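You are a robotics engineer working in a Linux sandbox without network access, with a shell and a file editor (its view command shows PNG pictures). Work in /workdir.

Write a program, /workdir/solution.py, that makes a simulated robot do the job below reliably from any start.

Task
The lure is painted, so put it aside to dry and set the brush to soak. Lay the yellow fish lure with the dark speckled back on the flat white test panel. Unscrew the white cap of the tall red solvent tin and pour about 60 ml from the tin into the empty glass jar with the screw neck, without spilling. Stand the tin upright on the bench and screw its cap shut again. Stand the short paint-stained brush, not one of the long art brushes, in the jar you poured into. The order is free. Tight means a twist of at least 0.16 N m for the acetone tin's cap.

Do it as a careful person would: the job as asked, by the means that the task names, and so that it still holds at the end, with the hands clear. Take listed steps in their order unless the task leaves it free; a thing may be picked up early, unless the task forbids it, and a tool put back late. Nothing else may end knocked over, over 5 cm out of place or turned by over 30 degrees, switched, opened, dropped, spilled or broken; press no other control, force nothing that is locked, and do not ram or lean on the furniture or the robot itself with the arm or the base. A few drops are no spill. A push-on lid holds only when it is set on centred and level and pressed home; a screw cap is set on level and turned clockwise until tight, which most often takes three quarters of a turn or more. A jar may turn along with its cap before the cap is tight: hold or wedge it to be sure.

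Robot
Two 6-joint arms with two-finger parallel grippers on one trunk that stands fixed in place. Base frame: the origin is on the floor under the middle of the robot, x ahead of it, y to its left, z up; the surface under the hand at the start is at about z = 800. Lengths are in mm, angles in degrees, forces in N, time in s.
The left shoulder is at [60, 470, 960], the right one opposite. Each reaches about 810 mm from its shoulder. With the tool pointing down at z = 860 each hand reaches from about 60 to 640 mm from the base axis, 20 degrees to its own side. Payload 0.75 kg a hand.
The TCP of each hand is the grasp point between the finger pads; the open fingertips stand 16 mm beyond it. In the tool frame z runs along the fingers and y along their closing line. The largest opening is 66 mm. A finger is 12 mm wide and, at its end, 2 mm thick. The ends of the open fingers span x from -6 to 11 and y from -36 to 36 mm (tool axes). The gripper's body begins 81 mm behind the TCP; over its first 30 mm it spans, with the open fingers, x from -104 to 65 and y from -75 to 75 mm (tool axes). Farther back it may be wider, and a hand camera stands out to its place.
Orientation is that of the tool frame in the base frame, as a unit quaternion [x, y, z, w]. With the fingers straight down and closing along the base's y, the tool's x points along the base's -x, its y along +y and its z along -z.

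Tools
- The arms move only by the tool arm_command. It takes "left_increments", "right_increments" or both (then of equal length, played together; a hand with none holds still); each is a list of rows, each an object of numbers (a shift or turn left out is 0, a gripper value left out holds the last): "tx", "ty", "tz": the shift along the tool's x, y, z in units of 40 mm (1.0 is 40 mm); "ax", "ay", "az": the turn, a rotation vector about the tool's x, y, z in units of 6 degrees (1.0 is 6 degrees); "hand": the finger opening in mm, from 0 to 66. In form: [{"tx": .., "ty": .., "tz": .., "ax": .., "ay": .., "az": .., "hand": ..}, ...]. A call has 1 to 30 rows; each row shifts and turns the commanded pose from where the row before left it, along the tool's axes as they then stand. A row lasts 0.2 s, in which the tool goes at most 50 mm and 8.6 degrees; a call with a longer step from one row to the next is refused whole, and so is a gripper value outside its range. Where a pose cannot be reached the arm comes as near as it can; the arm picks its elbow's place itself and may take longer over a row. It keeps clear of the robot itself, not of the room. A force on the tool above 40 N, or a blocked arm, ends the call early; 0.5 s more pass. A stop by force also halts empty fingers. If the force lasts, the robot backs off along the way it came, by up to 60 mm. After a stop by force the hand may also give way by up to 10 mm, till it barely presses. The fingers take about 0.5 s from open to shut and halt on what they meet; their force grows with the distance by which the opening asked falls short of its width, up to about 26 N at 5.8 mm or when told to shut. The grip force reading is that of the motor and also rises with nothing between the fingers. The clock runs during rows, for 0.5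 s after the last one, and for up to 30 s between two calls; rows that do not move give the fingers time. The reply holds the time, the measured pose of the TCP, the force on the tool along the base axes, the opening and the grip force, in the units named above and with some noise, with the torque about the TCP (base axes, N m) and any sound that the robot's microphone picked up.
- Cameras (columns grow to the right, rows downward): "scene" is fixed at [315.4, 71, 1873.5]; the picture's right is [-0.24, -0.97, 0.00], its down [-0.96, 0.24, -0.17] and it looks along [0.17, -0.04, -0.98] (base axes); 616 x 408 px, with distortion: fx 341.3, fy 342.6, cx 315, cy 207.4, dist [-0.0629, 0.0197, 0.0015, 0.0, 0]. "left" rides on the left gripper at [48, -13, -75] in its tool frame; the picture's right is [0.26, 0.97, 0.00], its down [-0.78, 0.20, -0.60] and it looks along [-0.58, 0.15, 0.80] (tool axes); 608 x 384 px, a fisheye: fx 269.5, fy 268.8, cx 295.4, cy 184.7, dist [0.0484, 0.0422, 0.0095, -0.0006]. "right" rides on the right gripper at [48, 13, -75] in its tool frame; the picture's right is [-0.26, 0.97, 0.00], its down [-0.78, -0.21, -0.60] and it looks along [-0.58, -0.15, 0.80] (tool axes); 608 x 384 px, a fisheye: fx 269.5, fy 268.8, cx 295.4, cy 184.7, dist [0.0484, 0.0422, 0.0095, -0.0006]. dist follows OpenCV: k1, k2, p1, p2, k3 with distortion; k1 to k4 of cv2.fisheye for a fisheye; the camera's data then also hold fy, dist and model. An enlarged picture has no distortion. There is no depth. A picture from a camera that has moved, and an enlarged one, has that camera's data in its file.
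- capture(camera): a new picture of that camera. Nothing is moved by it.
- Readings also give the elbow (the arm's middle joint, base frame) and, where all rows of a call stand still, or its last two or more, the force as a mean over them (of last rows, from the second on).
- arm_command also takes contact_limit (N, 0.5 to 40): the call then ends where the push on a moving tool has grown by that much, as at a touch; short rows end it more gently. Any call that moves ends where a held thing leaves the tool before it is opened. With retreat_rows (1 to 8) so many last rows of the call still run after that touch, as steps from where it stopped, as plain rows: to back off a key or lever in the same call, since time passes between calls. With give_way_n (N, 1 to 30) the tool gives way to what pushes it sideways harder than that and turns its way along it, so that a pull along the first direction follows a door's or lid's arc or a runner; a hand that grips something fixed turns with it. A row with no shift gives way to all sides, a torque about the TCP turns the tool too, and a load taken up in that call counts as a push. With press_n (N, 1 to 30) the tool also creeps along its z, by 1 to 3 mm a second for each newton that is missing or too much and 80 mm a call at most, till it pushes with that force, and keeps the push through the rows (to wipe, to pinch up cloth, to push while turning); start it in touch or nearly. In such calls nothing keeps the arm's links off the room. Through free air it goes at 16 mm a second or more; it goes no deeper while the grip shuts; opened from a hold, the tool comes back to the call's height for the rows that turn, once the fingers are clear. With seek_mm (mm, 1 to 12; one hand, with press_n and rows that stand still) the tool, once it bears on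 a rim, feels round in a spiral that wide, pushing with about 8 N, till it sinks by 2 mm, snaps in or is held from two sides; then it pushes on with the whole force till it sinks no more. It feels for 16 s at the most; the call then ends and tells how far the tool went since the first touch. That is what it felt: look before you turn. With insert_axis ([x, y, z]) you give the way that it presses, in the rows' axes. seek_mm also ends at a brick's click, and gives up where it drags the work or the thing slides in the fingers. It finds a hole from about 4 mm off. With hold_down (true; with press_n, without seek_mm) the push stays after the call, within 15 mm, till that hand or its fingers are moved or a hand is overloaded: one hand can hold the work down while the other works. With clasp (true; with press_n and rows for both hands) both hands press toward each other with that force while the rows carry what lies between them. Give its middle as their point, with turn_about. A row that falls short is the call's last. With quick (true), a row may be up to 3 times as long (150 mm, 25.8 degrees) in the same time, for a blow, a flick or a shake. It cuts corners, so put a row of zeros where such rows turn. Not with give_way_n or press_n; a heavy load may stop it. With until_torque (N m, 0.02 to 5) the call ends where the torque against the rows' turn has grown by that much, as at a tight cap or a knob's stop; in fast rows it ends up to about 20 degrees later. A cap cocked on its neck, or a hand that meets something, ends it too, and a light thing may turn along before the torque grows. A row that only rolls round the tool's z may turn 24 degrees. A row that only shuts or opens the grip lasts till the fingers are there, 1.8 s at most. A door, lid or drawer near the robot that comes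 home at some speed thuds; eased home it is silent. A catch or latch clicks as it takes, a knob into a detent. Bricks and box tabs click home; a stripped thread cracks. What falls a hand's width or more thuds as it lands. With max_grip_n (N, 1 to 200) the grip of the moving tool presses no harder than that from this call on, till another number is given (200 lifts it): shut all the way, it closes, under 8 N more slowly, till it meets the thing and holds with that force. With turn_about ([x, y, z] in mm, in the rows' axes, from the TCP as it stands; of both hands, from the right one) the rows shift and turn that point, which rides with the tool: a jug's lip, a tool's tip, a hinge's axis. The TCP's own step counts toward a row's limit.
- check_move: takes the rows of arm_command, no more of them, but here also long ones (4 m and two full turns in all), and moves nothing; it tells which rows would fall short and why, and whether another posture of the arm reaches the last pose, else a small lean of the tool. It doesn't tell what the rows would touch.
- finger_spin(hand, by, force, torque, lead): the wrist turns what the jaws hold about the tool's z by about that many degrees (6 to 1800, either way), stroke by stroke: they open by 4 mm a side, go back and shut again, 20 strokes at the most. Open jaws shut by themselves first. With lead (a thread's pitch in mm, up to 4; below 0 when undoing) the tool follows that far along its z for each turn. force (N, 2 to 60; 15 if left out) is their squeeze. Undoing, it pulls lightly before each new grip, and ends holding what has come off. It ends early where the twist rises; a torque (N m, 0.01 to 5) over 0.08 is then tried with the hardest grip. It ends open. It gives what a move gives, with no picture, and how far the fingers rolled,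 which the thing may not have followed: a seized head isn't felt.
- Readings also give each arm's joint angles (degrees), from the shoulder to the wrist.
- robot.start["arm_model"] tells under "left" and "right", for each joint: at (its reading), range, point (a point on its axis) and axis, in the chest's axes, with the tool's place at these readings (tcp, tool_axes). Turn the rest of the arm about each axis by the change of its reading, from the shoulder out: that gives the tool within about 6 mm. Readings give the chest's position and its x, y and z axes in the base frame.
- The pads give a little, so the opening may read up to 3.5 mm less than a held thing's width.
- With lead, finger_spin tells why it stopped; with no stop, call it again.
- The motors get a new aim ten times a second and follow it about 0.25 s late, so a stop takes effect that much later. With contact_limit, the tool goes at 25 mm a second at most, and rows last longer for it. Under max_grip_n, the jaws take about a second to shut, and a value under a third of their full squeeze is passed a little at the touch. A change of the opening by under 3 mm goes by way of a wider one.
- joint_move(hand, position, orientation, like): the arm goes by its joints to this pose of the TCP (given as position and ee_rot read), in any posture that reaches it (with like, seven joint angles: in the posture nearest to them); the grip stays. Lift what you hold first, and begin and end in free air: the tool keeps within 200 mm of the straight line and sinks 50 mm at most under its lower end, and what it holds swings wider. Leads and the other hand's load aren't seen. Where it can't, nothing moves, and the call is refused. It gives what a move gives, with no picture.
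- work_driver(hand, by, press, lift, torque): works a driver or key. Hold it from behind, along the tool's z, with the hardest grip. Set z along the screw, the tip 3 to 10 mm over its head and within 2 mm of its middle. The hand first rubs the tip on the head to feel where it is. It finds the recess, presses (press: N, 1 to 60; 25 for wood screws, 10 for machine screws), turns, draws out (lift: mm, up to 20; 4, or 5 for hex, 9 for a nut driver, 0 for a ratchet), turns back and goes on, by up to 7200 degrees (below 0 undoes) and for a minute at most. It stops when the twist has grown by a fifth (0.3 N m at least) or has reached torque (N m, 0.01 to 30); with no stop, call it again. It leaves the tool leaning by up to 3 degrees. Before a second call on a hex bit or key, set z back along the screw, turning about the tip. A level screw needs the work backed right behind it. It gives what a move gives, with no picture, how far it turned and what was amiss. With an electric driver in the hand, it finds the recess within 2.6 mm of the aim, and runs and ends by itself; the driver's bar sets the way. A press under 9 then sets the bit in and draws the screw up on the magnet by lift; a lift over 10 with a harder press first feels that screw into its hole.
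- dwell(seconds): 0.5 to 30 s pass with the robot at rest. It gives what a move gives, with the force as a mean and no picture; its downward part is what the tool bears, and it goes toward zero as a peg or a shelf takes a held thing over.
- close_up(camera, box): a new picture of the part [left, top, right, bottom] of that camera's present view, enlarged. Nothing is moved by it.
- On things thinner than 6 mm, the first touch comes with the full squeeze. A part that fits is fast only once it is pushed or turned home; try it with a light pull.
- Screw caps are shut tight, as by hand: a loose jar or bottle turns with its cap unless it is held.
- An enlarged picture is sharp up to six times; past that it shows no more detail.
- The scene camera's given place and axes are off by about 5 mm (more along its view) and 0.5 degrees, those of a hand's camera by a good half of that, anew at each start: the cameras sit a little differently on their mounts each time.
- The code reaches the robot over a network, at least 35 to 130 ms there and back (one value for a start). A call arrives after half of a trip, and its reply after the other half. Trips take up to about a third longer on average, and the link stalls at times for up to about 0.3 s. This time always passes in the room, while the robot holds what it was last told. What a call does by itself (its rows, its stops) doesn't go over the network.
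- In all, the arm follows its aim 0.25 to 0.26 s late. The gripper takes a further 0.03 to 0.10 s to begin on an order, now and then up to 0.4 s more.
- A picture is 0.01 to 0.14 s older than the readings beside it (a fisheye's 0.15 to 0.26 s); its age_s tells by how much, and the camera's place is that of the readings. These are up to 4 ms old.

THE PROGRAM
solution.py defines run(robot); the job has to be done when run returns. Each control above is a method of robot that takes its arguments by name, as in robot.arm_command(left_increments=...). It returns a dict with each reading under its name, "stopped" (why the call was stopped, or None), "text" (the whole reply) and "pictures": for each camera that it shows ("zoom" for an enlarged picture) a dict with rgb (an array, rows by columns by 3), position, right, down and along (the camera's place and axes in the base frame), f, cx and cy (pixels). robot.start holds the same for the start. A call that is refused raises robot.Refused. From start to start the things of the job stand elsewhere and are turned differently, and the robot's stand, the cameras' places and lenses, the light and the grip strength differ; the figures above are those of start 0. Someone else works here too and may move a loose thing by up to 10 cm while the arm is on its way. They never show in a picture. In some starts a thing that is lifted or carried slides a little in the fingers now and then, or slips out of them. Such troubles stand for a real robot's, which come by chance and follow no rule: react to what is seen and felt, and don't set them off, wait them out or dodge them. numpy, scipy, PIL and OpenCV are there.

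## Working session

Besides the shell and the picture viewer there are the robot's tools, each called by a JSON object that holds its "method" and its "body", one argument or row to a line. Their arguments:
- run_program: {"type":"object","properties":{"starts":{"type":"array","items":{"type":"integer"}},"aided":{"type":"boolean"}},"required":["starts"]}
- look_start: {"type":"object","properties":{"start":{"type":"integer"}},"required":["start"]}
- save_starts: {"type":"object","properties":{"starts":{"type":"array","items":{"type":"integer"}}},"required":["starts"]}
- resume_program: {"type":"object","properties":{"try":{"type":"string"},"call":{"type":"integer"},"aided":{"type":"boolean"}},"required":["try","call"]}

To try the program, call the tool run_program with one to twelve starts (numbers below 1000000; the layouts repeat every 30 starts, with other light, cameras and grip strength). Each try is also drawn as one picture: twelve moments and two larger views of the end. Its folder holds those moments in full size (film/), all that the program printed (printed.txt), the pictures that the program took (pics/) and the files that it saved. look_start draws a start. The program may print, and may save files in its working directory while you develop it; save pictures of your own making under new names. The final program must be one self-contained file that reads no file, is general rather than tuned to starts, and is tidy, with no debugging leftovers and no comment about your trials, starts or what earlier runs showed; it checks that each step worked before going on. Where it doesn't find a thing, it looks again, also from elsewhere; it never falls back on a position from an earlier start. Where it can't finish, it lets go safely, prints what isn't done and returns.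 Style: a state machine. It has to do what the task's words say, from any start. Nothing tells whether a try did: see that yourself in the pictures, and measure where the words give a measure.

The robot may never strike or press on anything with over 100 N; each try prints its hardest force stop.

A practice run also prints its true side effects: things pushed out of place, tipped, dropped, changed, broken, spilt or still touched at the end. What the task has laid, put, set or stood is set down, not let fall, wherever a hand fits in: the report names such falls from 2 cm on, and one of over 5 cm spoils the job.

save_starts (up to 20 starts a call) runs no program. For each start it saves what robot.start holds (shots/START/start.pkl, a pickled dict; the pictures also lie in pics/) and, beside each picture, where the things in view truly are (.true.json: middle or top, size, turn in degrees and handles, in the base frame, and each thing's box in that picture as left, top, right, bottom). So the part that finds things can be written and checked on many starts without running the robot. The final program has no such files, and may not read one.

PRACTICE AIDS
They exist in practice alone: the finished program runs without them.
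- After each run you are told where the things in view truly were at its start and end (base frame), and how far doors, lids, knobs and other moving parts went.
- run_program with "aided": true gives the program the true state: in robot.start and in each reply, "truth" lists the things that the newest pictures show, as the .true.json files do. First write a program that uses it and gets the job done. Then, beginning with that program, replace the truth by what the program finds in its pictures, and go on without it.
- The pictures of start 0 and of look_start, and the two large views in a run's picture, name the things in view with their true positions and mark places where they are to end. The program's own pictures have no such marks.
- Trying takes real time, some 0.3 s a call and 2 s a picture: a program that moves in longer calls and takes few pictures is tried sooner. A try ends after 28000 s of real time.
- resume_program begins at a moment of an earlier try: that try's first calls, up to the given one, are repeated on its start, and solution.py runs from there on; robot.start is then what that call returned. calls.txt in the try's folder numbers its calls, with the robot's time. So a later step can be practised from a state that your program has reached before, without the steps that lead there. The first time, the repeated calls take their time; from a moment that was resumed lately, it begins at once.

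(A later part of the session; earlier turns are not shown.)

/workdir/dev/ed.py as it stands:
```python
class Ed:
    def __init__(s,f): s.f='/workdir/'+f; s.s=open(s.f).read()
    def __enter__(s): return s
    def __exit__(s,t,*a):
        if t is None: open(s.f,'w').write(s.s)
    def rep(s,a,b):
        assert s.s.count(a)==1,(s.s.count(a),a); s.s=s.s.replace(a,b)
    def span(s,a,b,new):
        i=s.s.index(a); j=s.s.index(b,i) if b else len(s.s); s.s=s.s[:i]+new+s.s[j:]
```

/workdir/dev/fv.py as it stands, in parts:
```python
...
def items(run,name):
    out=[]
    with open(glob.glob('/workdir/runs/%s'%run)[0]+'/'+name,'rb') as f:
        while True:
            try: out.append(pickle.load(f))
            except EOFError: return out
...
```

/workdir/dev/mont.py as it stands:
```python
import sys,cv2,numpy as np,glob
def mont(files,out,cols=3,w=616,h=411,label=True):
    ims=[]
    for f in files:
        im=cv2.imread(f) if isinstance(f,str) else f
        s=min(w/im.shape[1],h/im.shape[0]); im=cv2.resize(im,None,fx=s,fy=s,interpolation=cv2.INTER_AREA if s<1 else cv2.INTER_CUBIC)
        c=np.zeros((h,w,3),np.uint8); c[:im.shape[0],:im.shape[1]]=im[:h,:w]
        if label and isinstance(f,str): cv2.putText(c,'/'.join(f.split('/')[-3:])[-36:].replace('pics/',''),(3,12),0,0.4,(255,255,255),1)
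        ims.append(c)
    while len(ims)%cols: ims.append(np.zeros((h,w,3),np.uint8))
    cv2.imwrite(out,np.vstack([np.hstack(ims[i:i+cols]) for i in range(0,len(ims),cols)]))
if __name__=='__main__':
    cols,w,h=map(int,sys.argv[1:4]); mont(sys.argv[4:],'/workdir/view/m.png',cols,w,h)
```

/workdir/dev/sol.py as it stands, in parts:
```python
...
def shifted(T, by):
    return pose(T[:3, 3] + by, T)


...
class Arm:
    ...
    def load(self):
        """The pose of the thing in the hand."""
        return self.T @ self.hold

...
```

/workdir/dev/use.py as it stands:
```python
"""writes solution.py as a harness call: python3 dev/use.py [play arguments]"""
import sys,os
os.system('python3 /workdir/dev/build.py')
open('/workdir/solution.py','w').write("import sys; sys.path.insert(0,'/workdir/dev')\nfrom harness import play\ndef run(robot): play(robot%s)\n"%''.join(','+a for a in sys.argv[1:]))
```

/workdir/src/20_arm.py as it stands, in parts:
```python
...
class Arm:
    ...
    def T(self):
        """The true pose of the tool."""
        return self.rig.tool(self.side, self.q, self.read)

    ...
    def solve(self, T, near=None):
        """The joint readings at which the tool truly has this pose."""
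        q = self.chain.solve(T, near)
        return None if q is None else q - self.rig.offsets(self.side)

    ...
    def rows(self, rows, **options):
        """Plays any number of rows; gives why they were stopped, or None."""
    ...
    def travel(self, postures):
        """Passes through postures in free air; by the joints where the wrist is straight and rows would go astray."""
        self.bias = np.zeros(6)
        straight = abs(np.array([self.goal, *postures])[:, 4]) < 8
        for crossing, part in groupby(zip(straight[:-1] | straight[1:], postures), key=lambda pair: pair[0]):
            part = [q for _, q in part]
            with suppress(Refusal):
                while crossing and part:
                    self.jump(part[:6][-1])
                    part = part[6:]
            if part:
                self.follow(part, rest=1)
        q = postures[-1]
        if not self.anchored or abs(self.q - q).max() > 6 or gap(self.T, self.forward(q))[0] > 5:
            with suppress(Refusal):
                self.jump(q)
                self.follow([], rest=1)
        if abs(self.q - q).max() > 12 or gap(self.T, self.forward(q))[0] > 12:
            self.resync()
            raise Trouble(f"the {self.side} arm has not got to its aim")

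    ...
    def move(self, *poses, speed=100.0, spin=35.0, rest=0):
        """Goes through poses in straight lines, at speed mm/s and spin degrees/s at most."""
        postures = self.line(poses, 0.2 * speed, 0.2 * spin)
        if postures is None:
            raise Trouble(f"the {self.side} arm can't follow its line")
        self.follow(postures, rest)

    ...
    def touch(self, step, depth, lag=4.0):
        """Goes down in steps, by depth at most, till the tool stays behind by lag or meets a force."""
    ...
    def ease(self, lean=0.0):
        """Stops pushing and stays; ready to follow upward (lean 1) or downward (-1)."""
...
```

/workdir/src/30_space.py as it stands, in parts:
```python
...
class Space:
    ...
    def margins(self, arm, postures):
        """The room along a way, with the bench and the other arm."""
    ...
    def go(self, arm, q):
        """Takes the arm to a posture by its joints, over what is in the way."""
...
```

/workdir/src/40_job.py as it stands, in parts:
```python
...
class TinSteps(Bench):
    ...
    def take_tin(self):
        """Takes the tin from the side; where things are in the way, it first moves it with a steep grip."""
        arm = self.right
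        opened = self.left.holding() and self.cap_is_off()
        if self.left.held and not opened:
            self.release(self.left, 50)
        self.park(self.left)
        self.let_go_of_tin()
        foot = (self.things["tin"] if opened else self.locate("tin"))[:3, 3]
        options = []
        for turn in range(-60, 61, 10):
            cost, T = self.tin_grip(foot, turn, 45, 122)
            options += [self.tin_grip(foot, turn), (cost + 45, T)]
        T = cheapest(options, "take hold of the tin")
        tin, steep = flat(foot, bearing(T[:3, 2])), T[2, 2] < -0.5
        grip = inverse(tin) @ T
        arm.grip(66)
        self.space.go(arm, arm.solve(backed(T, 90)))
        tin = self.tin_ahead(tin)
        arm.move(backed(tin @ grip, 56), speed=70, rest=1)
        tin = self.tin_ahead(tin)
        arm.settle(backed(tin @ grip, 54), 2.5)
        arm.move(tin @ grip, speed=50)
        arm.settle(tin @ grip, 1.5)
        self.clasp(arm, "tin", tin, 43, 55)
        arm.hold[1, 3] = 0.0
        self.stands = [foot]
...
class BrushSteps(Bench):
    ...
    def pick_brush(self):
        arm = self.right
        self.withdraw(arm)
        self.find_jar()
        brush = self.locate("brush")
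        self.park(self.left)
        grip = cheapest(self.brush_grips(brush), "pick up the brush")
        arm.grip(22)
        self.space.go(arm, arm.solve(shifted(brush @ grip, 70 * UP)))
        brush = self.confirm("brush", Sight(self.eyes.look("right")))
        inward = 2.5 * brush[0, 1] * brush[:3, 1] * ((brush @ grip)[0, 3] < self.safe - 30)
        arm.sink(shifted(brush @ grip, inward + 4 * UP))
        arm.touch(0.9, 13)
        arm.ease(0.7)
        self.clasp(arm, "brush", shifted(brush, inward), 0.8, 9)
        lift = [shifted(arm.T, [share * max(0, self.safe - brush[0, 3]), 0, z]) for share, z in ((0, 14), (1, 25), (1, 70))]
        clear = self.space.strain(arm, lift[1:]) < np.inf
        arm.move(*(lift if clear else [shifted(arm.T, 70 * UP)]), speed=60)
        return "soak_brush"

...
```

```bash
cd /workdir; cat runs/035_start78/out.txt | cut -c1-250; python3 - <<'E'
import sys; sys.path.insert(0,'dev')
from fv import *
for n,k,r,i in items('035_start78','log.pkl'): print(i,n,{a:(len(b) if isinstance(b,list) and len(b)>7 else b) for a,b in k.items()}, r['text'][:700].replace('\n',' | '))
E
python3 dev/sm.py 035 | grep -v SLID; head -8 runs/032_start48/out.txt | cut -c1-150
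```

```text
0  lure[366,347,810,-151,2] panel[650,293,803,-91,1] tin[292,214,886,15,0] jar[502,-181,850,-84,0] brush[281,-207,803,109,0] cap[292,214,965,15,0]
STATE calibrate call 0 t 0.0 cpu 0
  1 3 go/travel l p[ 230.4  562.5 1111. ] e2.7 q[-30 -30 108   1 102  48] w66.0 F14/9 M-0.01/-0.01 
  2 4 park/go/travel/jump l p[ 230.6  560.7 1109.8] e0.9 q[-28 -30 109   0 102  49] w66.0 F14/10 M-0.04/0.05 
  3 5 go/travel l p[ 230.7  560.  1109.7] e0.8 q[-28 -30 109   0 102  49] w66.0 F12/8 M0.02/0.01 
TROUBLE calibrate there is no way to get clear
STATE calibrate call 3 t 4.8 cpu 0
TROUBLE calibrate there is no way to get clear
STATE calibrate call 3 t 4.8 cpu 0
TROUBLE calibrate there is no way to get clear
STATE let_go call 3 t 4.8 cpu 0
TROUBLE let_go there is no way to get clear
STATE let_go call 3 t 4.8 cpu 0
TROUBLE let_go there is no way to get clear
END set() call 3
1 arm_command {'left_increments': 13} t: 3.2 | left_position: [230.4, 562.5, 1111.0] | left_ee_rot: [-0.623, 0.782, -0.009, 0.0] | left_contact_force: [9.4, 4.0, 8.9] | left_moment: [0.03, 0.2, -0.01] | left_grip_width: 66.0 | left_finger_force: 0.1 | left_joint angles: [-29.6, -30.3, 0.0, 108.5, 1.1, 101.7, 47.6] | left_elbow: [-27.0, 421.0, 1248.9] | right_position: [290.5, -27.9, 1092.1] | right_ee_rot: [0.0, 1.0, -0.017, -0.008] | right_contact_force: [9.6, 16.7, 4.2] | right_moment: [-0.29, 0.25, -0.01] | right_grip_width: 66.0 | right_finger_force: 0.0 | right_joint angles: [62.5, 42.4, 0.0, 17.6, -0.1, 122.2, 62.4] | right_elbow: [173.9, -252.1, 1140.9] | left joints allow a turn about the tool's z of: [220.0, -120.0] | chest position: [-0.2, 0.0, 960.0] | ch
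2 joint_move {'hand': 'left', 'position': [228.22347004659204, 559.199157920805, 1112.4790864237102], 'orientation': [-0.6223612897049446, 0.7826735301423298, 0.00037578773045252213, 0.009403673480255554], 'like': [-27.649423000758507, -31.486473449708928, 0.0, 108.91901426326831, -0.24999999999999833, 101.51708154252816, 49.28]} t: 4.0 | left_position: [230.6, 560.7, 1109.8] | left_ee_rot: [-0.623, 0.783, -0.001, 0.001] | left_contact_force: [7.6, 6.4, 9.6] | left_moment: [-0.28, 0.35, -0.04] | left_grip_width: 66.0 | left_finger_force: 0.1 | left_joint angles: [-28.2, -30.5, 0.0, 108.8, 0.1, 101.6, 48.9] | left_elbow: [-28.9, 422.1, 1249.1] | right_position: [290.5, -28.0, 1092.2] | right_ee_rot: [0.0, 1.0, -0.017, -0.008] | right_contact_force: [9.4, 16.2, 5.5] | right_moment: [-0.27, 0.2, 0.05] | right_grip_width: 66.0 | right_finger_force: 0.1 | right_joint angles: [62.5, 42.4, 0.0, 17.6, -0.1, 122.1, 62.4] | right_elbow: [174.1, -252.1, 1141.9] | chest position: [-0.2, 0.0, 960.0] | chest axes: [[1.0, 0.0, 0.0], [0.0, 1.0, 0.0], [0.0, 0.0, 1.0]]
3 arm_command {'left_increments': [{'tx': 0.0}]} t: 4.8 | left_position: [230.7, 560.0, 1109.7] | left_ee_rot: [-0.622, 0.783, 0.001, 0.001] | left_contact_force: [8.4, 3.2, 7.7] | left_mean force: [8.12, 4.78, 8.16] | left_moment: [-0.2, 0.16, 0.02] | left_grip_width: 66.0 | left_finger_force: 0.0 | left_joint angles: [-27.7, -30.5, 0.0, 108.8, -0.1, 101.6, 49.2] | left_elbow: [-30.0, 422.9, 1249.2] | right_position: [290.4, -28.0, 1092.3] | right_ee_rot: [0.0, 1.0, -0.017, -0.008] | right_contact_force: [8.1, 16.2, 3.3] | right_mean force: [8.76, 15.7, 3.98] | right_moment: [-0.23, 0.2, 0.01] | right_grip_width: 66.0 | right_finger_force: 0.0 | right_joint angles: [62.5, 42.3, 0.0, 17.6, -0.1, 122.1, 62.4] | right_elbow: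 [174.1, -252.1, 1141.9] | left joints allow a turn abo
73 done 5 ml 15@86 20@87 42@89 50@89 53@89 62@89 58@85 | lure [5, 1, 12] cap [0, 0, 79] tilt 0 brush [11, 1, 10] 71
     233 MOVED brush [12, -97, 0, -1, 9]
     TROUBLE pick_brush the right hand has not got the brush
     REFUSED joint_move soak_brush/go/travel/jump it found no way there; nothing moved
74 done 5 ml 15@87 32@88 45@89 55@89 58@90 58@85 | lure [-3, 11, 12] cap [0, 0, 79] tilt 0 brush [3, -1, 13] 90
75 done 5 ml 24@87 30@88 48@90 56@90 57@90 58@86 | lure [7, -5, 12] cap [0, 0, 79] tilt 0 brush [11, 7, 11] 73
76 done 5 ml 29@88 40@89 45@90 53@90 64@90 60@86 | lure [12, 0, 12] cap [0, 0, 79] tilt 0 brush [5, 2, 13] 90
77 done 5 ml 15@87 38@88 40@89 52@90 65@90 61@86 | lure [9, -4, 12] cap [0, 0, 79] tilt 0 brush [0, 2, 13] 90
     TROUBLE pick_brush the right hand has not got the brush
78 done 0 ml  | lure [-284, 54, 7] cap [0, 0, 79] tilt 0 brush [-221, -26, -47] 0
     TROUBLE calibrate there is no way to get clear
     TROUBLE calibrate there is no way to get clear
     TROUBLE calibrate there is no way to get clear
     TROUBLE let_go there is no way to get clear
     TROUBLE let_go there is no way to get clear
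79 done 5 ml 24@87 33@88 48@89 58@90 58@86 | lure [5, -5, 12] cap [0, 0, 79] tilt 0 brush [7, 2, 13] 90
80 done 5 ml 22@87 37@88 48@89 52@89 61@89 56@86 | lure [10, 4, 12] cap [0, 0, 79] tilt 0 brush [9, 5, 10] 70
81 done 5 ml 25@88 37@89 46@90 55@90 61@91 58@86 | lure [8, -2, 12] cap [0, 0, 79] tilt 0 brush [-8, -3, 9] 112
82 done 5 ml 19@87 32@88 46@90 58@90 52@86 59@90 63@86 | lure [8, 0, 12] cap [0, 0, 79] tilt 0 brush [-5, 6, 13] 90
83 done 5 ml 18@87 37@88 41@89 55@90 63@90 61@86 | lure [-10, 4, 12] cap [0, 0, 79] tilt 0 brush [8, 5, 10] 69
     REFUSED joint_move soak_brush/go/travel/jump it found no way there; nothing moved
84 done 5 ml 22@87 38@88 42@89 45@90 65@91 62@86 | lure [-1, 4, 12] cap [0, 0, 79] tilt 0 brush [2, 3, 13] 90
0  lure[366,347,810,-151,2] panel[650,293,803,-91,1] tin[292,214,886,15,0] jar[502,-181,850,-84,0] brush[281,-207,803,109,0] cap[292,214,965,15,0]
STATE calibrate call 0 t 0.0 cpu 0
  1 3 park/go l p[ 231.3  561.3 1109.7] e1.9 q[-29 -30 109   1 102  48] w66.1 F14/9 M0.02/-0.03 
  2 4 calibrate/park/go/jump l p[ 231.2  560.8 1109.5] e1.5 q[-28 -30 109   0 102  49] w66.1 F12/6 M-0.04/0.00 
  3 5 park/go l p[ 230.9  560.5 1109.5] e1.1 q[-28 -30 109   0 102  49] w66.1 F11/5 M0.00/0.03 
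  4 6 park/go r p[ 230.7 -562.  1110. ] e2.1 q[-28 -31 109   0 101   0] w66.1 F13/9 M-0.04/-0.04 
  5 7 calibrate/park/go/jump r p[ 229.5 -560.3 1109.6] e0.7 q[-28 -31 109   0 102   0] w66.1 F9/5 M0.01/-0.01 
  6 8 park/go r p[ 229.2 -560.2 1109.5] e1.0 q[-28 -31 109   0 102   0] w66.1 F8/4 M0.01/-0.03 
```

```bash
cd /workdir && python3 - <<'E'
import pickle,glob,numpy as np
np.set_printoptions(precision=0,suppress=True,linewidth=200)
Q=[];P=[]
for f in glob.glob('shots/*/start.pkl'):
    s=pickle.load(open(f,'rb')); Q.append(s['left_joint angles']+s['right_joint angles']); P.append(s['left_position']+s['right_position'])
print(np.min(Q,0),np.max(Q,0),np.min(P,0),np.max(P,0),np.sort(np.array(Q)[:,10])[:8],np.sort(np.array(Q)[:,3])[:8],sep='\n')
E
for s in 73 83; do grep -B3 -A4 "REFUSED" runs/035_start$s/out.txt | cut -c1-170 | tr -s ' '; done;  grep -B15 -A12 "TROUBLE" runs/035_start77/out.txt | cut -c1-170 | tr -s ' '
```

```text
[ 38.  -1.   0.  45.  -0. 100.  38.  49.   4.   0.  33.  -0. 100.  49.]
[ 61.  26.   0.  82.   0. 113.  61.  62.  33.   0.  76.   0. 115.  62.]
[ 259.   64. 1105.  260. -192. 1105.]
[ 341.  251. 1158.  314.  -44. 1147.]
[33. 38. 41. 42. 46. 47. 48. 49.]
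[45. 45. 46. 48. 50. 51. 52. 52.]
 262 396 pick_brush/move r p[ 264.6 -317.3 883.3] e3.5 q[ 33 -14 142 7 43 152] w2.7 F11/-10 M0.06/-0.07 brush[286,-279,870,56,1]e[-5,1,0] 
STATE soak_brush call 262 t 396.4 cpu 24
 263 400 go/travel r p[ 383.8 -266.5 981.1] e1.7 q[ 29 -17 139 36 9 49] w2.7 F11/-0 M0.02/0.21 brush[368,-222,967,118,51]e[-5,0,-1] 
REFUSED joint_move soak_brush/go/travel/jump it found no way there; nothing moved
 264 402 go/travel r p[ 441.8 -303.1 1013. ] e1.7 q[ 27 -14 137 50 -10 -5] w2.7 F11/-1 M0.00/0.29 brush[434,-274,975,123,71]e[-4,0,0] 
 265 404 go/travel r p[ 471.2 -361.5 1026.3] e3.1 q[ 25 -11 136 66 -26 -54] w2.7 F13/-2 M0.01/0.35 brush[472,-362,979,-179,79]e[-5,-1,0] 
 fit soak_brush/confirm/shows 0.84 1.00 [ 469. -359. 800.] d [0. 0. 0. 0. 0. 0.]
 267 405 settle/nudge r p[ 473.5 -360.7 1028.9] e1.4 q[ 25 -11 135 67 -26 -55] w2.7 F13/-3 M0.01/-0.23 brush[474,-361,981,-180,80]e[-5,-1,-1] 
 253 375 pick_brush/move r p[ 262.9 -167.7 887.3] e0.6 q[ 60 11 110 -9 61 113] w2.8 F9/-9 M0.00/0.08 brush[295,-198,874,-46,4]e[4,1,1] 
STATE soak_brush call 253 t 374.8 cpu 24
 254 380 go/travel r p[ 439.1 -238.7 964.6] e1.9 q[ 33 -3 126 -39 10 -26] w2.8 F14/-1 M0.01/-0.31 brush[447,-195,961,98,44]e[2,0,0] 
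REFUSED joint_move soak_brush/go/travel/jump it found no way there; nothing moved
 255 382 go/travel r p[ 447.7 -267.2 999.9] e1.8 q[ 23 -8 132 -54 -10 -78] w2.8 F15/-2 M0.02/-0.36 brush[439,-238,970,136,64]e[2,-1,1] 
 256 384 go/travel r p[ 428. -285.5 1021.3] e3.4 q[ 14 -13 138 -62 -28 -128] w2.8 F13/-1 M0.00/-0.29 brush[435,-282,978,-136,78]e[3,-2,1] 
 fit soak_brush/confirm/shows 0.47 0.99 [ 425.3 -287.8 800. ] d [ 0. -0.2 0. 0. 0. 0. ]
 258 386 settle/nudge r p[ 427.9 -288.9 1025.2] e2.9 q[ 13 -14 138 -64 -29 -127] w2.8 F9/-6 M-0.03/-0.38 brush[435,-285,982,-136,78]e[3,-1,1] 
 fit pick_brush/confirm/shows 0.65 0.92 [388.5 -34.4 800. ] d [ 0.9 -2.2 0. 0. 0. 0.3]
 223 355 sink/move r p[346.5 -7.3 828.1] e2.2 q[ 70 52 58 -34 79 112] w22.0 F6/5 M0.01/-0.23 
 224 356 sink/nudge r p[348.6 -9.5 820.1] e1.7 q[ 70 52 58 -34 78 113] w22.0 F7/5 M0.01/-0.12 
 225 357 touch/move r p[349.1 -9.6 818.5] e1.9 q[ 70 53 58 -34 78 113] w22.0 F6/5 M0.02/-0.18 
 226 357 touch/move r p[348.9 -9.8 816.8] e1.8 q[ 70 53 58 -34 78 113] w22.0 F7/5 M0.01/-0.16 
 227 358 touch/move r p[348.9 -9.8 816.8] e1.9 q[ 70 53 58 -34 78 113] w22.2 F12/6 M0.05/-0.05 
 228 359 touch/move r p[349. -9.7 816.8] e2.3 q[ 70 53 58 -34 78 113] w22.2 F13/8 M0.04/-0.08 
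 229 360 touch/move r p[349. -9.7 816.8] e2.9 q[ 70 53 58 -34 78 113] w22.4 F14/10 M0.02/-0.08 
 230 361 touch/move r p[349. -9.7 816.8] e3.6 q[ 70 53 58 -34 78 113] w22.6 F14/8 M0.05/-0.09 
 231 362 touch/move r p[349.1 -9.6 816.8] e4.5 q[ 70 53 58 -34 78 113] w22.6 F15/10 M0.02/-0.14 
 232 362 touch/move r p[349.1 -9.5 816.8] e5.3 q[ 70 53 58 -34 78 113] w23.0 F15/10 M0.01/-0.08 
 233 363 touch/move r p[349.1 -9.4 816.7] e6.0 q[ 70 53 58 -34 78 113] w23.0 F11/10 M0.03/-0.15 
 234 364 pick_brush/ease r p[349.2 -6.5 820.5] e5.1 q[ 70 53 57 -34 78 113] w22.0 F10/-5 M0.03/0.22 
 235 365 pick_brush/clasp/grip r p[349.3 -6.2 821.2] e5.9 q[ 70 53 57 -33 78 113] w0.0 F4/-4 M0.02/0.04 brush[392,-33,803,-36,16] 
 236 366 pick_brush/clasp/grip r p[349.4 -5.9 821.5] e6.2 q[ 70 53 57 -33 78 113] w22.0 F4/-4 M0.01/0.02 
TROUBLE pick_brush the right hand has not got the brush
STATE pick_brush call 236 t 366.4 cpu 23
 237 367 rise/move r p[349.3 -4.4 841.1] e1.6 q[ 70 52 56 -33 80 111] w22.0 F11/-7 M0.07/0.19 
 238 373 go/travel r p[ 229.4 -558.5 1110.6] e1.6 q[-27 -31 109 0 101 113] w22.0 F12/6 M0.03/0.02 
 search jar ['0.89', '0.00', '0.00', '0.00'] [ 427.3 -132.3] 0 err [-3.7 0.7]
 search brush ['0.94', '0.26', '0.00'] [389.8 -31.5] -36 err [-2.2 1.5]
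 242 375 pick_brush/grip r p[ 229.1 -558.4 1110.4] e1.8 q[-27 -31 109 0 101 113] w22.0 F11/6 M0.03/0.01 
 243 381 go/travel r p[353.4 -2.3 883.2] e3.7 q[ 67 50 49 -25 87 106] w22.0 F26/-0 M0.01/-0.13 
 244 look pick_brush right marks 24
 fit pick_brush/confirm/shows 0.71 0.93 [389.7 -33.4 800. ] d [ 1.1 -1.6 0. 0. 0. 1. ]
 245 383 sink/move r p[350.8 -6.3 828.7] e1.3 q[ 67 52 56 -26 78 110] w22.0 F6/5 M0.02/-0.14 
 246 384 sink/nudge r p[351.1 -6. 819.2] e1.2 q[ 67 52 56 -26 77 110] w22.0 F6/4 M0.07/-0.13 
 247 385 touch/move r p[350.8 -6. 818.3] e1.4 q[ 67 52 56 -26 77 110] w22.0 F7/5 M-0.01/-0.19 
```

```bash
cd /workdir && grep -h -B1 "travel/jump" runs/033_start*/out.txt runs/035_start*/out.txt | grep -v "^--" | paste - - | grep -v "park/go/travel/jump" | sed -E 's/ +/ /g; s/ (tin|cap|brush|lure|panel|jar)\[[-0-9,]*\](e\[[-0-9,]*\])?//g; s/ F[-0-9/]* M[-0-9./]*//g; s/go\/travel//g' | awk '{print}' | cut -c1-170 | sort -k1,1n | awk '/soak|pour|REFUSED/' | head -50; python3 - <<'E'
import sys,glob,re; sys.path.insert(0,'dev')
from fv import *
for d in sorted(glob.glob('runs/033_start*')+glob.glob('runs/035_start*')):
    for n,k,r,i in items(d[5:],'log.pkl'):
        t=r.get('text','')
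        if 'reach' in t: print(d,i,n,[l for l in t.split('\n') if 'reach' in l][0][:330])
E
```

```text
REFUSED joint_move soak_brush//jump it found no way there; nothing moved	 262 395  r p[ 452.4 -434. 1008.5] e2.5 q[ 1 -18 141 -43 -10 -141] w17.7 
REFUSED joint_move soak_brush//jump it found no way there; nothing moved	 271 414  r p[ 447.3 -351.4 1005.4] e2.4 q[ 22 -15 141 51 -15 -42] w17.9 
 105 201  l p[ 659.2 222.9 1053. ] e2.2 q[ 26 24 83 -67 8 99] w29.5 	 106 202 pour//jump l p[608.8 72.9 999.6] e168.9 q[ 35 33 79 -79 -8 90] w29.5 
 109 197 pour//jump l p[ 609. 102.7 1019.3] e167.2 q[ 32 28 84 -71 -7 88] w29.9 	 110 198 pour//jump l p[ 596.6 78.9 1010. ] e30.2 q[ 34 30 83 -75 -10 89] w29.9 
 113 204 pour//jump l p[564.8 40.1 986.7] e172.2 q[ 38 31 84 -68 -7 81] w29.2 	 114 205 pour//jump l p[549. 18.1 976.2] e31.8 q[ 40 32 83 -72 -9 81] w29.2 
 118 204 pour//jump l p[ 621.9 140.4 1029.6] e165.2 q[ 30 26 85 -70 -6 91] w29.3 	 119 205 pour//jump l p[ 611.7 115. 1020.8] e29.6 q[ 31 27 85 -70 -9 88] w29.3 
 239 359  r p[322. -58. 980.4] e1.7 q[ 55 2 119 37 8 -70] w2.7 	 240 360 soak_brush//jump r p[ 373.5 -120.9 1015.6] e88.7 q[ 51 -5 127 53 -9 -64] w2.7 
 240 381 soak_brush//jump r p[ 429.8 -108.8 1016.2] e87.9 q[ 48 4 117 49 -10 124] w2.7 	 246 392  r p[ 453.7 -208.5 1004.4] e2.8 q[ 39 -2 128 43 -15 141] w17.7 
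 243 377 soak_brush//jump r p[ 452.6 -184.5 1036.4] e99.1 q[ 39 -3 120 76 -8 109] w2.6 	 249 388  r p[ 434.5 -279.3 1016.7] e2.7 q[ 32 -13 135 62 -12 124] w17.6 
 247 379 soak_brush//jump r p[ 404.9 -135.4 1035.1] e49.3 q[ 39 -4 121 -81 -10 -82] w2.7 	 253 390  r p[ 424.9 -262.6 1015.6] e4.2 q[ 24 -13 135 -63 -12 -127] w17.8 
 249 390 soak_brush//jump r p[ 418.5 -157.8 1019.6] e102.3 q[ 43 -3 125 51 -9 -60] w2.8 	 255 400  r p[ 459.9 -233.3 1009.6] e2.4 q[ 34 -4 128 52 -12 -40] w17.8 
 252 382 soak_brush//jump r p[ 388. -153.1 1014.8] e84.1 q[ 46 -7 130 54 -12 128] w2.7 	 258 392  r p[ 404.5 -256.4 1006.9] e2.2 q[ 34 -16 140 50 -11 137] w17.6 
 254 385 soak_brush//jump r p[ 345.3 -123.1 1004.2] e64.5 q[ 55 -6 130 48 -11 -90] w2.8 	 260 399  r p[ 410.8 -251.8 1055. ] e1.1 q[ 38 -18 135 60 -12 -51] w17.7 
 259 402 soak_brush//jump r p[ 462.9 -124.5 1035.5] e49.2 q[ 38 4 112 -80 -10 -79] w2.9 	 265 414  r p[ 472.9 -255.6 1020.2] e1.5 q[ 24 -6 127 -64 -11 -120] w17.9 
 268 408 soak_brush//jump r p[ 416.1 -209.8 1042.7] e119.2 q[ 40 -12 130 78 -11 104] w2.9 	 274 418  r p[ 397.7 -293.9 1018.6] e1.7 q[ 34 -21 143 70 -14 116] w17.7 
 274 413  r p[ 408.6 -141.5 976.4] e1.7 q[ 42 2 119 25 10 24] w2.9 	 275 414 soak_brush//jump r p[ 430.5 -153.5 993.2] e29.7 q[ 42 1 122 36 -4 59] w2.9 
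 276 415 soak_brush//jump r p[ 439.9 -163. 1001.3] e15.6 q[ 42 1 124 36 -10 81] w2.9 	 282 427  r p[ 447.4 -259.1 1000.3] e2.8 q[ 33 -7 134 33 -13 148] w17.6 
```

```bash
cd /workdir/dev && python3 - <<'E'
from ed import Ed
with Ed('src/30_space.py') as e:
    e.span('''        options = []
        for lift in range(0, 141, 20):''','''    def go(''','''        options = []
        for lift in range(0, 141, 20):
            q = arm.solve(shifted(arm.T, lift * UP), arm.q) if lift else arm.q
            if q is not None:
                options.append((lift / 100 - min(15, self.margins(arm, [q])[0]), lift))
        lift = min(options)[1]
        if lift:
            arm.move(shifted(arm.T, lift * UP), speed=70)

''')
with Ed('src/20_arm.py') as e:
    e.span('''        """Passes through postures in free air;''','''        for crossing, part''','''        """Passes through postures in free air; by the joints where a straight wrist or elbow upsets rows."""
        self.bias = np.zeros(6)
        straight = np.array([abs(q[4]) < 8 or q[2] < 30 for q in (self.goal, *postures)])
''')
with Ed('src/40_job.py') as e:
    e.rep('''        arm.touch(0.9, 13)
        arm.ease(0.7)
''','''        arm.touch(0.9, 13)
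        bottom = arm.T[2, 3]
        arm.ease(0.7)
        if arm.T[2, 3] > bottom + 1.5:
            arm.touch(0.9, arm.T[2, 3] - bottom + 3, lag=2)
            arm.ease()
''')
E
cd /workdir; python3 dev/use.py; grep -h -B1 "pick_brush/ease" runs/03[235]_start*/out.txt | grep -v "^--" | sed -E 's/.*p\[ *[-0-9.]+ +[-0-9.]+ +([0-9.]+) *\].*/\1/' | paste - - | awk '{printf "%.1f ", $2-$1}'
```

```text
0.6 0.4 0.9 0.6 0.2 0.0 1.4 0.1 2.5 -0.1 0.7 0.1 0.2 0.4 0.2 0.8 0.2 0.8 0.4 0.1 0.0 0.1 0.3 0.1 0.2 0.2 0.1 0.0 0.0 0.0 0.1 0.1 0.2 3.8 0.2 1.2 0.1 0.3 0.2 0.1 0.3 
```

{"method": "run_program", "body": {
  "starts": [78,85,86,87,88,89,65,90,91,92,93,94],
  "aided": true
}}

```text
start 78: the program ran to its end; ended at 373 s after 241 calls; force stops 0; side effects: none; picture: runs/036_start78/film.png
truly, at the start (base frame, mm): yellow zander lure middle [366.0, 347.0, 810.0], turned -151.0 degrees; white test panel middle [650.0, 293.0, 803.0], turned -91.0 degrees; acetone tin middle [292.0, 214.0, 886.0], turned 15.0 degrees; waste paint jar middle [502.0, -181.0, 850.0], turned -84.0 degrees; painting bench top top [695.0, 350.0, 800.0], turned -90.0 degrees; stained paint brush middle [281.0, -207.0, 803.0], turned 109.0 degrees; acetone tin's cap middle [292.0, 214.0, 965.0], turned 15.0 degrees; china pot of red paint middle [540.0, 10.0, 815.0], turned -90.0 degrees; plastic mixing cup middle [535.0, 115.0, 821.0], turned -90.0 degrees; plastic mixing cup middle [580.0, 170.0, 821.0], turned -90.0 degrees; plastic mixing cup middle [600.0, 90.0, 821.0], turned -90.0 degrees
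truly, at the end (base frame, mm): yellow zander lure middle [661.0, 289.0, 815.0], turned -42.0 degrees; white test panel middle [650.0, 293.0, 803.0], turned -91.0 degrees; acetone tin middle [321.0, 82.0, 886.0], turned 14.0 degrees; waste paint jar middle [502.0, -181.0, 850.0], turned -84.0 degrees; painting bench top top [695.0, 350.0, 800.0], turned -90.0 degrees; stained paint brush middle [498.0, -178.0, 863.0], turned 176.0 degrees; rinsing tub's lid middle [623.0, 551.0, 887.0], turned -90.0 degrees
The jar holds about 59 ml.

start 85: the program ran to its end; ended at 400 s after 256 calls; force stops 0; side effects: none; picture: runs/036_start85/film.png
truly, at the start (base frame, mm): yellow zander lure middle [374.0, 288.0, 810.0], turned -98.0 degrees; white test panel middle [550.0, 221.0, 802.0], turned 55.0 degrees; acetone tin middle [416.0, -17.0, 886.0], turned -58.0 degrees; waste paint jar middle [378.0, -315.0, 850.0], turned -8.0 degrees; painting bench top top [695.0, 250.0, 800.0], turned -90.0 degrees; stained paint brush middle [266.0, -252.0, 803.0], turned 70.0 degrees; acetone tin's cap middle [416.0, -17.0, 965.0], turned -58.0 degrees; plastic mixing cup middle [535.0, 15.0, 821.0], turned -90.0 degrees; china pot of red paint middle [540.0, -90.0, 815.0], turned -90.0 degrees; plastic mixing cup middle [580.0, 70.0, 821.0], turned -90.0 degrees; plastic mixing cup middle [600.0, -10.0, 821.0], turned -90.0 degrees
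truly, at the end (base frame, mm): yellow zander lure middle [560.0, 226.0, 814.0], turned 32.0 degrees; white test panel middle [550.0, 221.0, 802.0], turned 55.0 degrees; acetone tin middle [306.0, 90.0, 886.0], turned -43.0 degrees; waste paint jar middle [378.0, -315.0, 850.0], turned -8.0 degrees; painting bench top top [695.0, 250.0, 800.0], turned -90.0 degrees; stained paint brush middle [390.0, -311.0, 861.0], turned 173.0 degrees; sponge middle [550.0, -440.0, 816.0]
The jar holds about 56 ml.

start 86: the program ran to its end; ended at 429 s after 277 calls; force stops 0; side effects: none; picture: runs/036_start86/film.png
truly, at the start (base frame, mm): yellow zander lure middle [376.0, 155.0, 810.0], turned 63.0 degrees; white test panel middle [510.0, 263.0, 802.0], turned 158.0 degrees; acetone tin middle [382.0, 5.0, 886.0], turned 68.0 degrees; waste paint jar middle [488.0, -161.0, 850.0], turned -6.0 degrees; painting bench top top [745.0, 250.0, 800.0], turned -90.0 degrees; stained paint brush middle [315.0, -214.0, 803.0], turned 71.0 degrees; acetone tin's cap middle [382.0, 5.0, 965.0], turned 68.0 degrees; china pot of red paint middle [590.0, -90.0, 815.0], turned -90.0 degrees; plastic mixing cup middle [585.0, 15.0, 821.0], turned -90.0 degrees
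truly, at the end (base frame, mm): yellow zander lure middle [500.0, 267.0, 814.0], turned 157.0 degrees; white test panel middle [510.0, 264.0, 802.0], turned 158.0 degrees; acetone tin middle [451.0, 164.0, 886.0], turned 69.0 degrees; waste paint jar middle [488.0, -161.0, 850.0], turned -6.0 degrees; painting bench top top [745.0, 250.0, 800.0], turned -90.0 degrees; stained paint brush middle [487.0, -165.0, 863.0], turned 166.0 degrees
pick_brush: the right hand has not got the brush
The jar holds about 59 ml.

start 87: the program ran to its end; ended at 411 s after 276 calls; force stops 0; side effects: none; picture: runs/036_start87/film.png
truly, at the start (base frame, mm): yellow zander lure middle [365.0, 245.0, 810.0], turned -156.0 degrees; white test panel middle [587.0, 170.0, 802.0], turned -20.0 degrees; acetone tin middle [340.0, -14.0, 886.0], turned -11.0 degrees; waste paint jar middle [448.0, -314.0, 850.0], turned 138.0 degrees; painting bench top top [695.0, 250.0, 800.0], turned -90.0 degrees; stained paint brush middle [299.0, -190.0, 803.0], turned -93.0 degrees; acetone tin's cap middle [340.0, -14.0, 965.0], turned -11.0 degrees; china pot of red paint middle [540.0, -90.0, 815.0], turned -90.0 degrees; plastic mixing cup middle [535.0, 15.0, 821.0], turned -90.0 degrees; plastic mixing cup middle [580.0, 70.0, 821.0], turned -90.0 degrees; plastic mixing cup middle [600.0, -10.0, 821.0], turned -90.0 degrees
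truly, at the end (base frame, mm): yellow zander lure middle [589.0, 166.0, 814.0], turned -19.0 degrees; white test panel middle [586.0, 168.0, 802.0], turned -20.0 degrees; acetone tin middle [328.0, 85.0, 886.0], turned -5.0 degrees; waste paint jar middle [448.0, -314.0, 850.0], turned 138.0 degrees; painting bench top top [695.0, 250.0, 800.0], turned -90.0 degrees; stained paint brush middle [450.0, -311.0, 863.0], turned -178.0 degrees; sponge middle [550.0, -440.0, 816.0]
pick_brush: the right hand has not got the brush
The jar holds about 58 ml.

start 88: the program ran to its end; ended at 407 s after 252 calls; force stops 0; side effects: none; picture: runs/036_start88/film.png
truly, at the start (base frame, mm): yellow zander lure middle [318.0, 228.0, 810.0], turned 75.0 degrees; white test panel middle [467.0, 124.0, 802.0], turned 67.0 degrees; acetone tin middle [407.0, -55.0, 886.0], turned -17.0 degrees; waste paint jar middle [517.0, -281.0, 850.0], turned 129.0 degrees; painting bench top top [695.0, 250.0, 800.0], turned -90.0 degrees; stained paint brush middle [291.0, -114.0, 803.0], turned 166.0 degrees; acetone tin's cap middle [407.0, -55.0, 965.0], turned -17.0 degrees; plastic mixing cup middle [535.0, 15.0, 821.0], turned -90.0 degrees; china pot of red paint middle [540.0, -90.0, 815.0], turned -90.0 degrees; plastic mixing cup middle [580.0, 70.0, 821.0], turned -90.0 degrees; plastic mixing cup middle [600.0, -10.0, 821.0], turned -90.0 degrees
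truly, at the end (base frame, mm): yellow zander lure middle [469.0, 135.0, 814.0], turned 67.0 degrees; white test panel middle [467.0, 124.0, 802.0], turned 67.0 degrees; acetone tin middle [347.0, 104.0, 886.0], turned -6.0 degrees; waste paint jar middle [517.0, -281.0, 850.0], turned 129.0 degrees; painting bench top top [695.0, 250.0, 800.0], turned -90.0 degrees; stained paint brush middle [518.0, -279.0, 863.0], turned 172.0 degrees; sponge middle [550.0, -440.0, 816.0]
The jar holds about 61 ml.

start 89: the program ran to its end; ended at 402 s after 250 calls; force stops 0; side effects: none; picture: runs/036_start89/film.png
truly, at the start (base frame, mm): yellow zander lure middle [388.0, 97.0, 810.0], turned -159.0 degrees; white test panel middle [610.0, 166.0, 802.0], turned -101.0 degrees; acetone tin middle [450.0, -117.0, 886.0], turned 95.0 degrees; waste paint jar middle [519.0, -204.0, 850.0], turned -103.0 degrees; painting bench top top [695.0, 250.0, 800.0], turned -90.0 degrees; stained paint brush middle [338.0, -192.0, 803.0], turned -151.0 degrees; acetone tin's cap middle [450.0, -117.0, 965.0], turned 95.0 degrees; plastic mixing cup middle [535.0, 15.0, 821.0], turned -90.0 degrees; china pot of red paint middle [540.0, -90.0, 815.0], turned -90.0 degrees; plastic mixing cup middle [580.0, 70.0, 821.0], turned -90.0 degrees; plastic mixing cup middle [600.0, -10.0, 821.0], turned -90.0 degrees
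truly, at the end (base frame, mm): yellow zander lure middle [605.0, 178.0, 814.0], turned 115.0 degrees; white test panel middle [607.0, 165.0, 802.0], turned -101.0 degrees; acetone tin middle [321.0, 160.0, 886.0], turned 138.0 degrees; waste paint jar middle [519.0, -204.0, 850.0], turned -103.0 degrees; painting bench top top [695.0, 250.0, 800.0], turned -90.0 degrees; stained paint brush middle [520.0, -205.0, 863.0], turned -148.0 degrees; acetone tin's cap middle [321.0, 160.0, 965.0], turned -4.0 degrees
truly, parts that move: pressure regulator knob turns from 0 (shut) to 300 (open) degrees: 120 at the start, 120 to 120 on the way, 120 at the end; compressor's power switch turns from -12 (shut) to 12 (open) degrees: 12 at the start, 12 to 12 on the way, 12 at the end
The jar holds about 61 ml.

start 65: the program ran to its end; ended at 381 s after 252 calls; force stops 0; side effects: none; picture: runs/036_start65/film.png
truly, at the start (base frame, mm): yellow zander lure middle [362.0, 143.0, 810.0], turned -151.0 degrees; white test panel middle [624.0, 169.0, 803.0], turned -17.0 degrees; acetone tin middle [428.0, -72.0, 886.0], turned 71.0 degrees; waste paint jar middle [501.0, -291.0, 850.0], turned -34.0 degrees; painting bench top top [695.0, 250.0, 800.0], turned -90.0 degrees; stained paint brush middle [267.0, -311.0, 803.0], turned 58.0 degrees; acetone tin's cap middle [428.0, -72.0, 965.0], turned 71.0 degrees; plastic mixing cup middle [535.0, 15.0, 821.0], turned -90.0 degrees; china pot of red paint middle [540.0, -90.0, 815.0], turned -90.0 degrees; plastic mixing cup middle [580.0, 70.0, 821.0], turned -90.0 degrees; plastic mixing cup middle [600.0, -10.0, 821.0], turned -90.0 degrees; clean stirring stick middle [625.0,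 -130.0, 801.0], turned -94.0 degrees
truly, at the end (base frame, mm): yellow zander lure middle [630.0, 165.0, 814.0], turned -17.0 degrees; white test panel middle [623.0, 169.0, 803.0], turned -17.0 degrees; acetone tin middle [322.0, 221.0, 886.0], turned 90.0 degrees; waste paint jar middle [501.0, -291.0, 850.0], turned -34.0 degrees; painting bench top top [695.0, 250.0, 800.0], turned -90.0 degrees; stained paint brush middle [512.0, -285.0, 861.0], turned -174.0 degrees; acetone tin's cap middle [322.0, 221.0, 965.0], turned -55.0 degrees; sponge middle [550.0, -440.0, 816.0]
The jar holds about 62 ml.

start 90: the program ran to its end; ended at 387 s after 260 calls; force stops 0; side effects: none; picture: runs/036_start90/film.png
truly, at the start (base frame, mm): yellow zander lure middle [366.0, 124.0, 810.0], turned -96.0 degrees; white test panel middle [488.0, 220.0, 802.0], turned -50.0 degrees; acetone tin middle [358.0, -108.0, 886.0], turned 114.0 degrees; waste paint jar middle [496.0, -290.0, 850.0], turned 15.0 degrees; painting bench top top [695.0, 250.0, 800.0], turned -90.0 degrees; stained paint brush middle [335.0, -224.0, 803.0], turned 61.0 degrees; acetone tin's cap middle [358.0, -108.0, 965.0], turned 114.0 degrees; plastic mixing cup middle [535.0, 15.0, 821.0], turned -90.0 degrees; plastic mixing cup middle [580.0, 70.0, 821.0], turned -90.0 degrees; china pot of red paint middle [540.0, -90.0, 815.0], turned -90.0 degrees; plastic mixing cup middle [600.0, -10.0, 821.0], turned -90.0 degrees
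truly, at the end (base frame, mm): yellow zander lure middle [480.0, 230.0, 814.0], turned 132.0 degrees; white test panel middle [487.0, 220.0, 802.0], turned -50.0 degrees; acetone tin middle [320.0, 205.0, 886.0], turned 120.0 degrees; waste paint jar middle [496.0, -290.0, 850.0], turned 15.0 degrees; painting bench top top [695.0, 250.0, 800.0], turned -90.0 degrees; stained paint brush middle [497.0, -284.0, 863.0], turned 180.0 degrees; acetone tin's cap middle [320.0, 205.0, 965.0], turned -26.0 degrees
The jar holds about 62 ml.

start 91: the program ran to its end; ended at 385 s after 246 calls; force stops 0; side effects: none; picture: runs/036_start91/film.png
truly, at the start (base frame, mm): yellow zander lure middle [372.0, 299.0, 810.0], turned 167.0 degrees; white test panel middle [609.0, 158.0, 802.0], turned -79.0 degrees; acetone tin middle [375.0, 40.0, 886.0], turned -15.0 degrees; waste paint jar middle [377.0, -128.0, 850.0], turned -20.0 degrees; painting bench top top [695.0, 200.0, 800.0], turned -90.0 degrees; stained paint brush middle [329.0, -343.0, 803.0], turned -179.0 degrees; acetone tin's cap middle [375.0, 40.0, 965.0], turned -15.0 degrees; plastic mixing cup middle [535.0, -35.0, 821.0], turned -90.0 degrees; china pot of red paint middle [540.0, -140.0, 815.0], turned -90.0 degrees; plastic mixing cup middle [580.0, 20.0, 821.0], turned -90.0 degrees; rinsing tub's lid middle [623.0, 401.0, 887.0], turned -90.0 degrees
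truly, at the end (base frame, mm): yellow zander lure middle [612.0, 150.0, 814.0], turned -66.0 degrees; white test panel middle [609.0, 158.0, 802.0], turned -79.0 degrees; acetone tin middle [301.0, 110.0, 886.0], turned 16.0 degrees; waste paint jar middle [377.0, -128.0, 850.0], turned -20.0 degrees; painting bench top top [695.0, 200.0, 800.0], turned -90.0 degrees; stained paint brush middle [378.0, -126.0, 863.0], turned -126.0 degrees; sponge middle [550.0, -490.0, 816.0]; sanding block middle [555.0, 640.0, 815.0], turned -78.0 degrees
The jar holds about 61 ml.

start 92: the program ran to its end; ended at 379 s after 250 calls; force stops 0; side effects: none; picture: runs/036_start92/film.png
truly, at the start (base frame, mm): yellow zander lure middle [398.0, 439.0, 810.0], turned -19.0 degrees; white test panel middle [621.0, 334.0, 802.0], turned 127.0 degrees; acetone tin middle [465.0, 16.0, 886.0], turned 100.0 degrees; waste paint jar middle [414.0, -221.0, 850.0], turned -123.0 degrees; painting bench top top [695.0, 350.0, 800.0], turned -90.0 degrees; stained paint brush middle [307.0, -81.0, 803.0], turned -18.0 degrees; acetone tin's cap middle [465.0, 16.0, 965.0], turned 100.0 degrees; plastic mixing cup middle [535.0, 115.0, 821.0], turned -90.0 degrees; plastic mixing cup middle [580.0, 170.0, 821.0], turned -90.0 degrees; china pot of red paint middle [540.0, 10.0, 815.0], turned -90.0 degrees; plastic mixing cup middle [600.0, 90.0, 821.0], turned -90.0 degrees
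truly, at the end (base frame, mm): yellow zander lure middle [625.0, 320.0, 814.0], turned -39.0 degrees; white test panel middle [621.0, 334.0, 802.0], turned 127.0 degrees; acetone tin middle [304.0, 101.0, 886.0], turned 124.0 degrees; waste paint jar middle [414.0, -221.0, 850.0], turned -123.0 degrees; painting bench top top [695.0, 350.0, 800.0], turned -90.0 degrees; stained paint brush middle [413.0, -220.0, 863.0], turned -85.0 degrees
The jar holds about 61 ml.

start 93: the program ran to its end; ended at 400 s after 255 calls; force stops 0; side effects: none; picture: runs/036_start93/film.png
truly, at the start (base frame, mm): yellow zander lure middle [411.0, 269.0, 810.0], turned 12.0 degrees; white test panel middle [595.0, 168.0, 802.0], turned -91.0 degrees; acetone tin middle [291.0, 18.0, 886.0], turned 179.0 degrees; waste paint jar middle [335.0, -92.0, 850.0], turned -98.0 degrees; painting bench top top [695.0, 250.0, 800.0], turned -90.0 degrees; stained paint brush middle [328.0, -247.0, 803.0], turned 149.0 degrees; acetone tin's cap middle [291.0, 18.0, 965.0], turned 179.0 degrees; china pot of red paint middle [540.0, -90.0, 815.0], turned -90.0 degrees; plastic mixing cup middle [535.0, 15.0, 821.0], turned -90.0 degrees; plastic mixing cup middle [600.0, -10.0, 821.0], turned -90.0 degrees
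truly, at the end (base frame, mm): yellow zander lure middle [598.0, 156.0, 814.0], turned -57.0 degrees; white test panel middle [597.0, 169.0, 802.0], turned -91.0 degrees; acetone tin middle [308.0, 190.0, 886.0], turned -159.0 degrees; waste paint jar middle [335.0, -92.0, 850.0], turned -98.0 degrees; painting bench top top [695.0, 250.0, 800.0], turned -90.0 degrees; stained paint brush middle [334.0, -89.0, 863.0], turned -158.0 degrees; acetone tin's cap middle [308.0, 190.0, 965.0], turned 57.0 degrees; sponge middle [550.0, -440.0, 816.0]
The jar holds about 63 ml.

start 94: the program ran to its end; ended at 415 s after 253 calls; force stops 0; side effects: none; picture: runs/036_start94/film.png
truly, at the start (base frame, mm): yellow zander lure middle [267.0, 132.0, 810.0], turned -78.0 degrees; white test panel middle [475.0, 116.0, 802.0], turned 80.0 degrees; acetone tin middle [410.0, -51.0, 886.0], turned -138.0 degrees; waste paint jar middle [452.0, -228.0, 850.0], turned 131.0 degrees; painting bench top top [695.0, 250.0, 800.0], turned -90.0 degrees; stained paint brush middle [314.0, -206.0, 803.0], turned 155.0 degrees; acetone tin's cap middle [410.0, -51.0, 965.0], turned -138.0 degrees; plastic mixing cup middle [535.0, 15.0, 821.0], turned -90.0 degrees; china pot of red paint middle [540.0, -90.0, 815.0], turned -90.0 degrees; plastic mixing cup middle [580.0, 70.0, 821.0], turned -90.0 degrees; plastic mixing cup middle [600.0, -10.0, 821.0], turned -90.0 degrees
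truly, at the end (base frame, mm): yellow zander lure middle [475.0, 122.0, 814.0], turned 80.0 degrees; white test panel middle [475.0, 116.0, 802.0], turned 80.0 degrees; acetone tin middle [339.0, 104.0, 886.0], turned -116.0 degrees; waste paint jar middle [452.0, -228.0, 850.0], turned 132.0 degrees; painting bench top top [695.0, 250.0, 800.0], turned -90.0 degrees; stained paint brush middle [458.0, -221.0, 859.0], turned -169.0 degrees
The jar holds about 59 ml.
```

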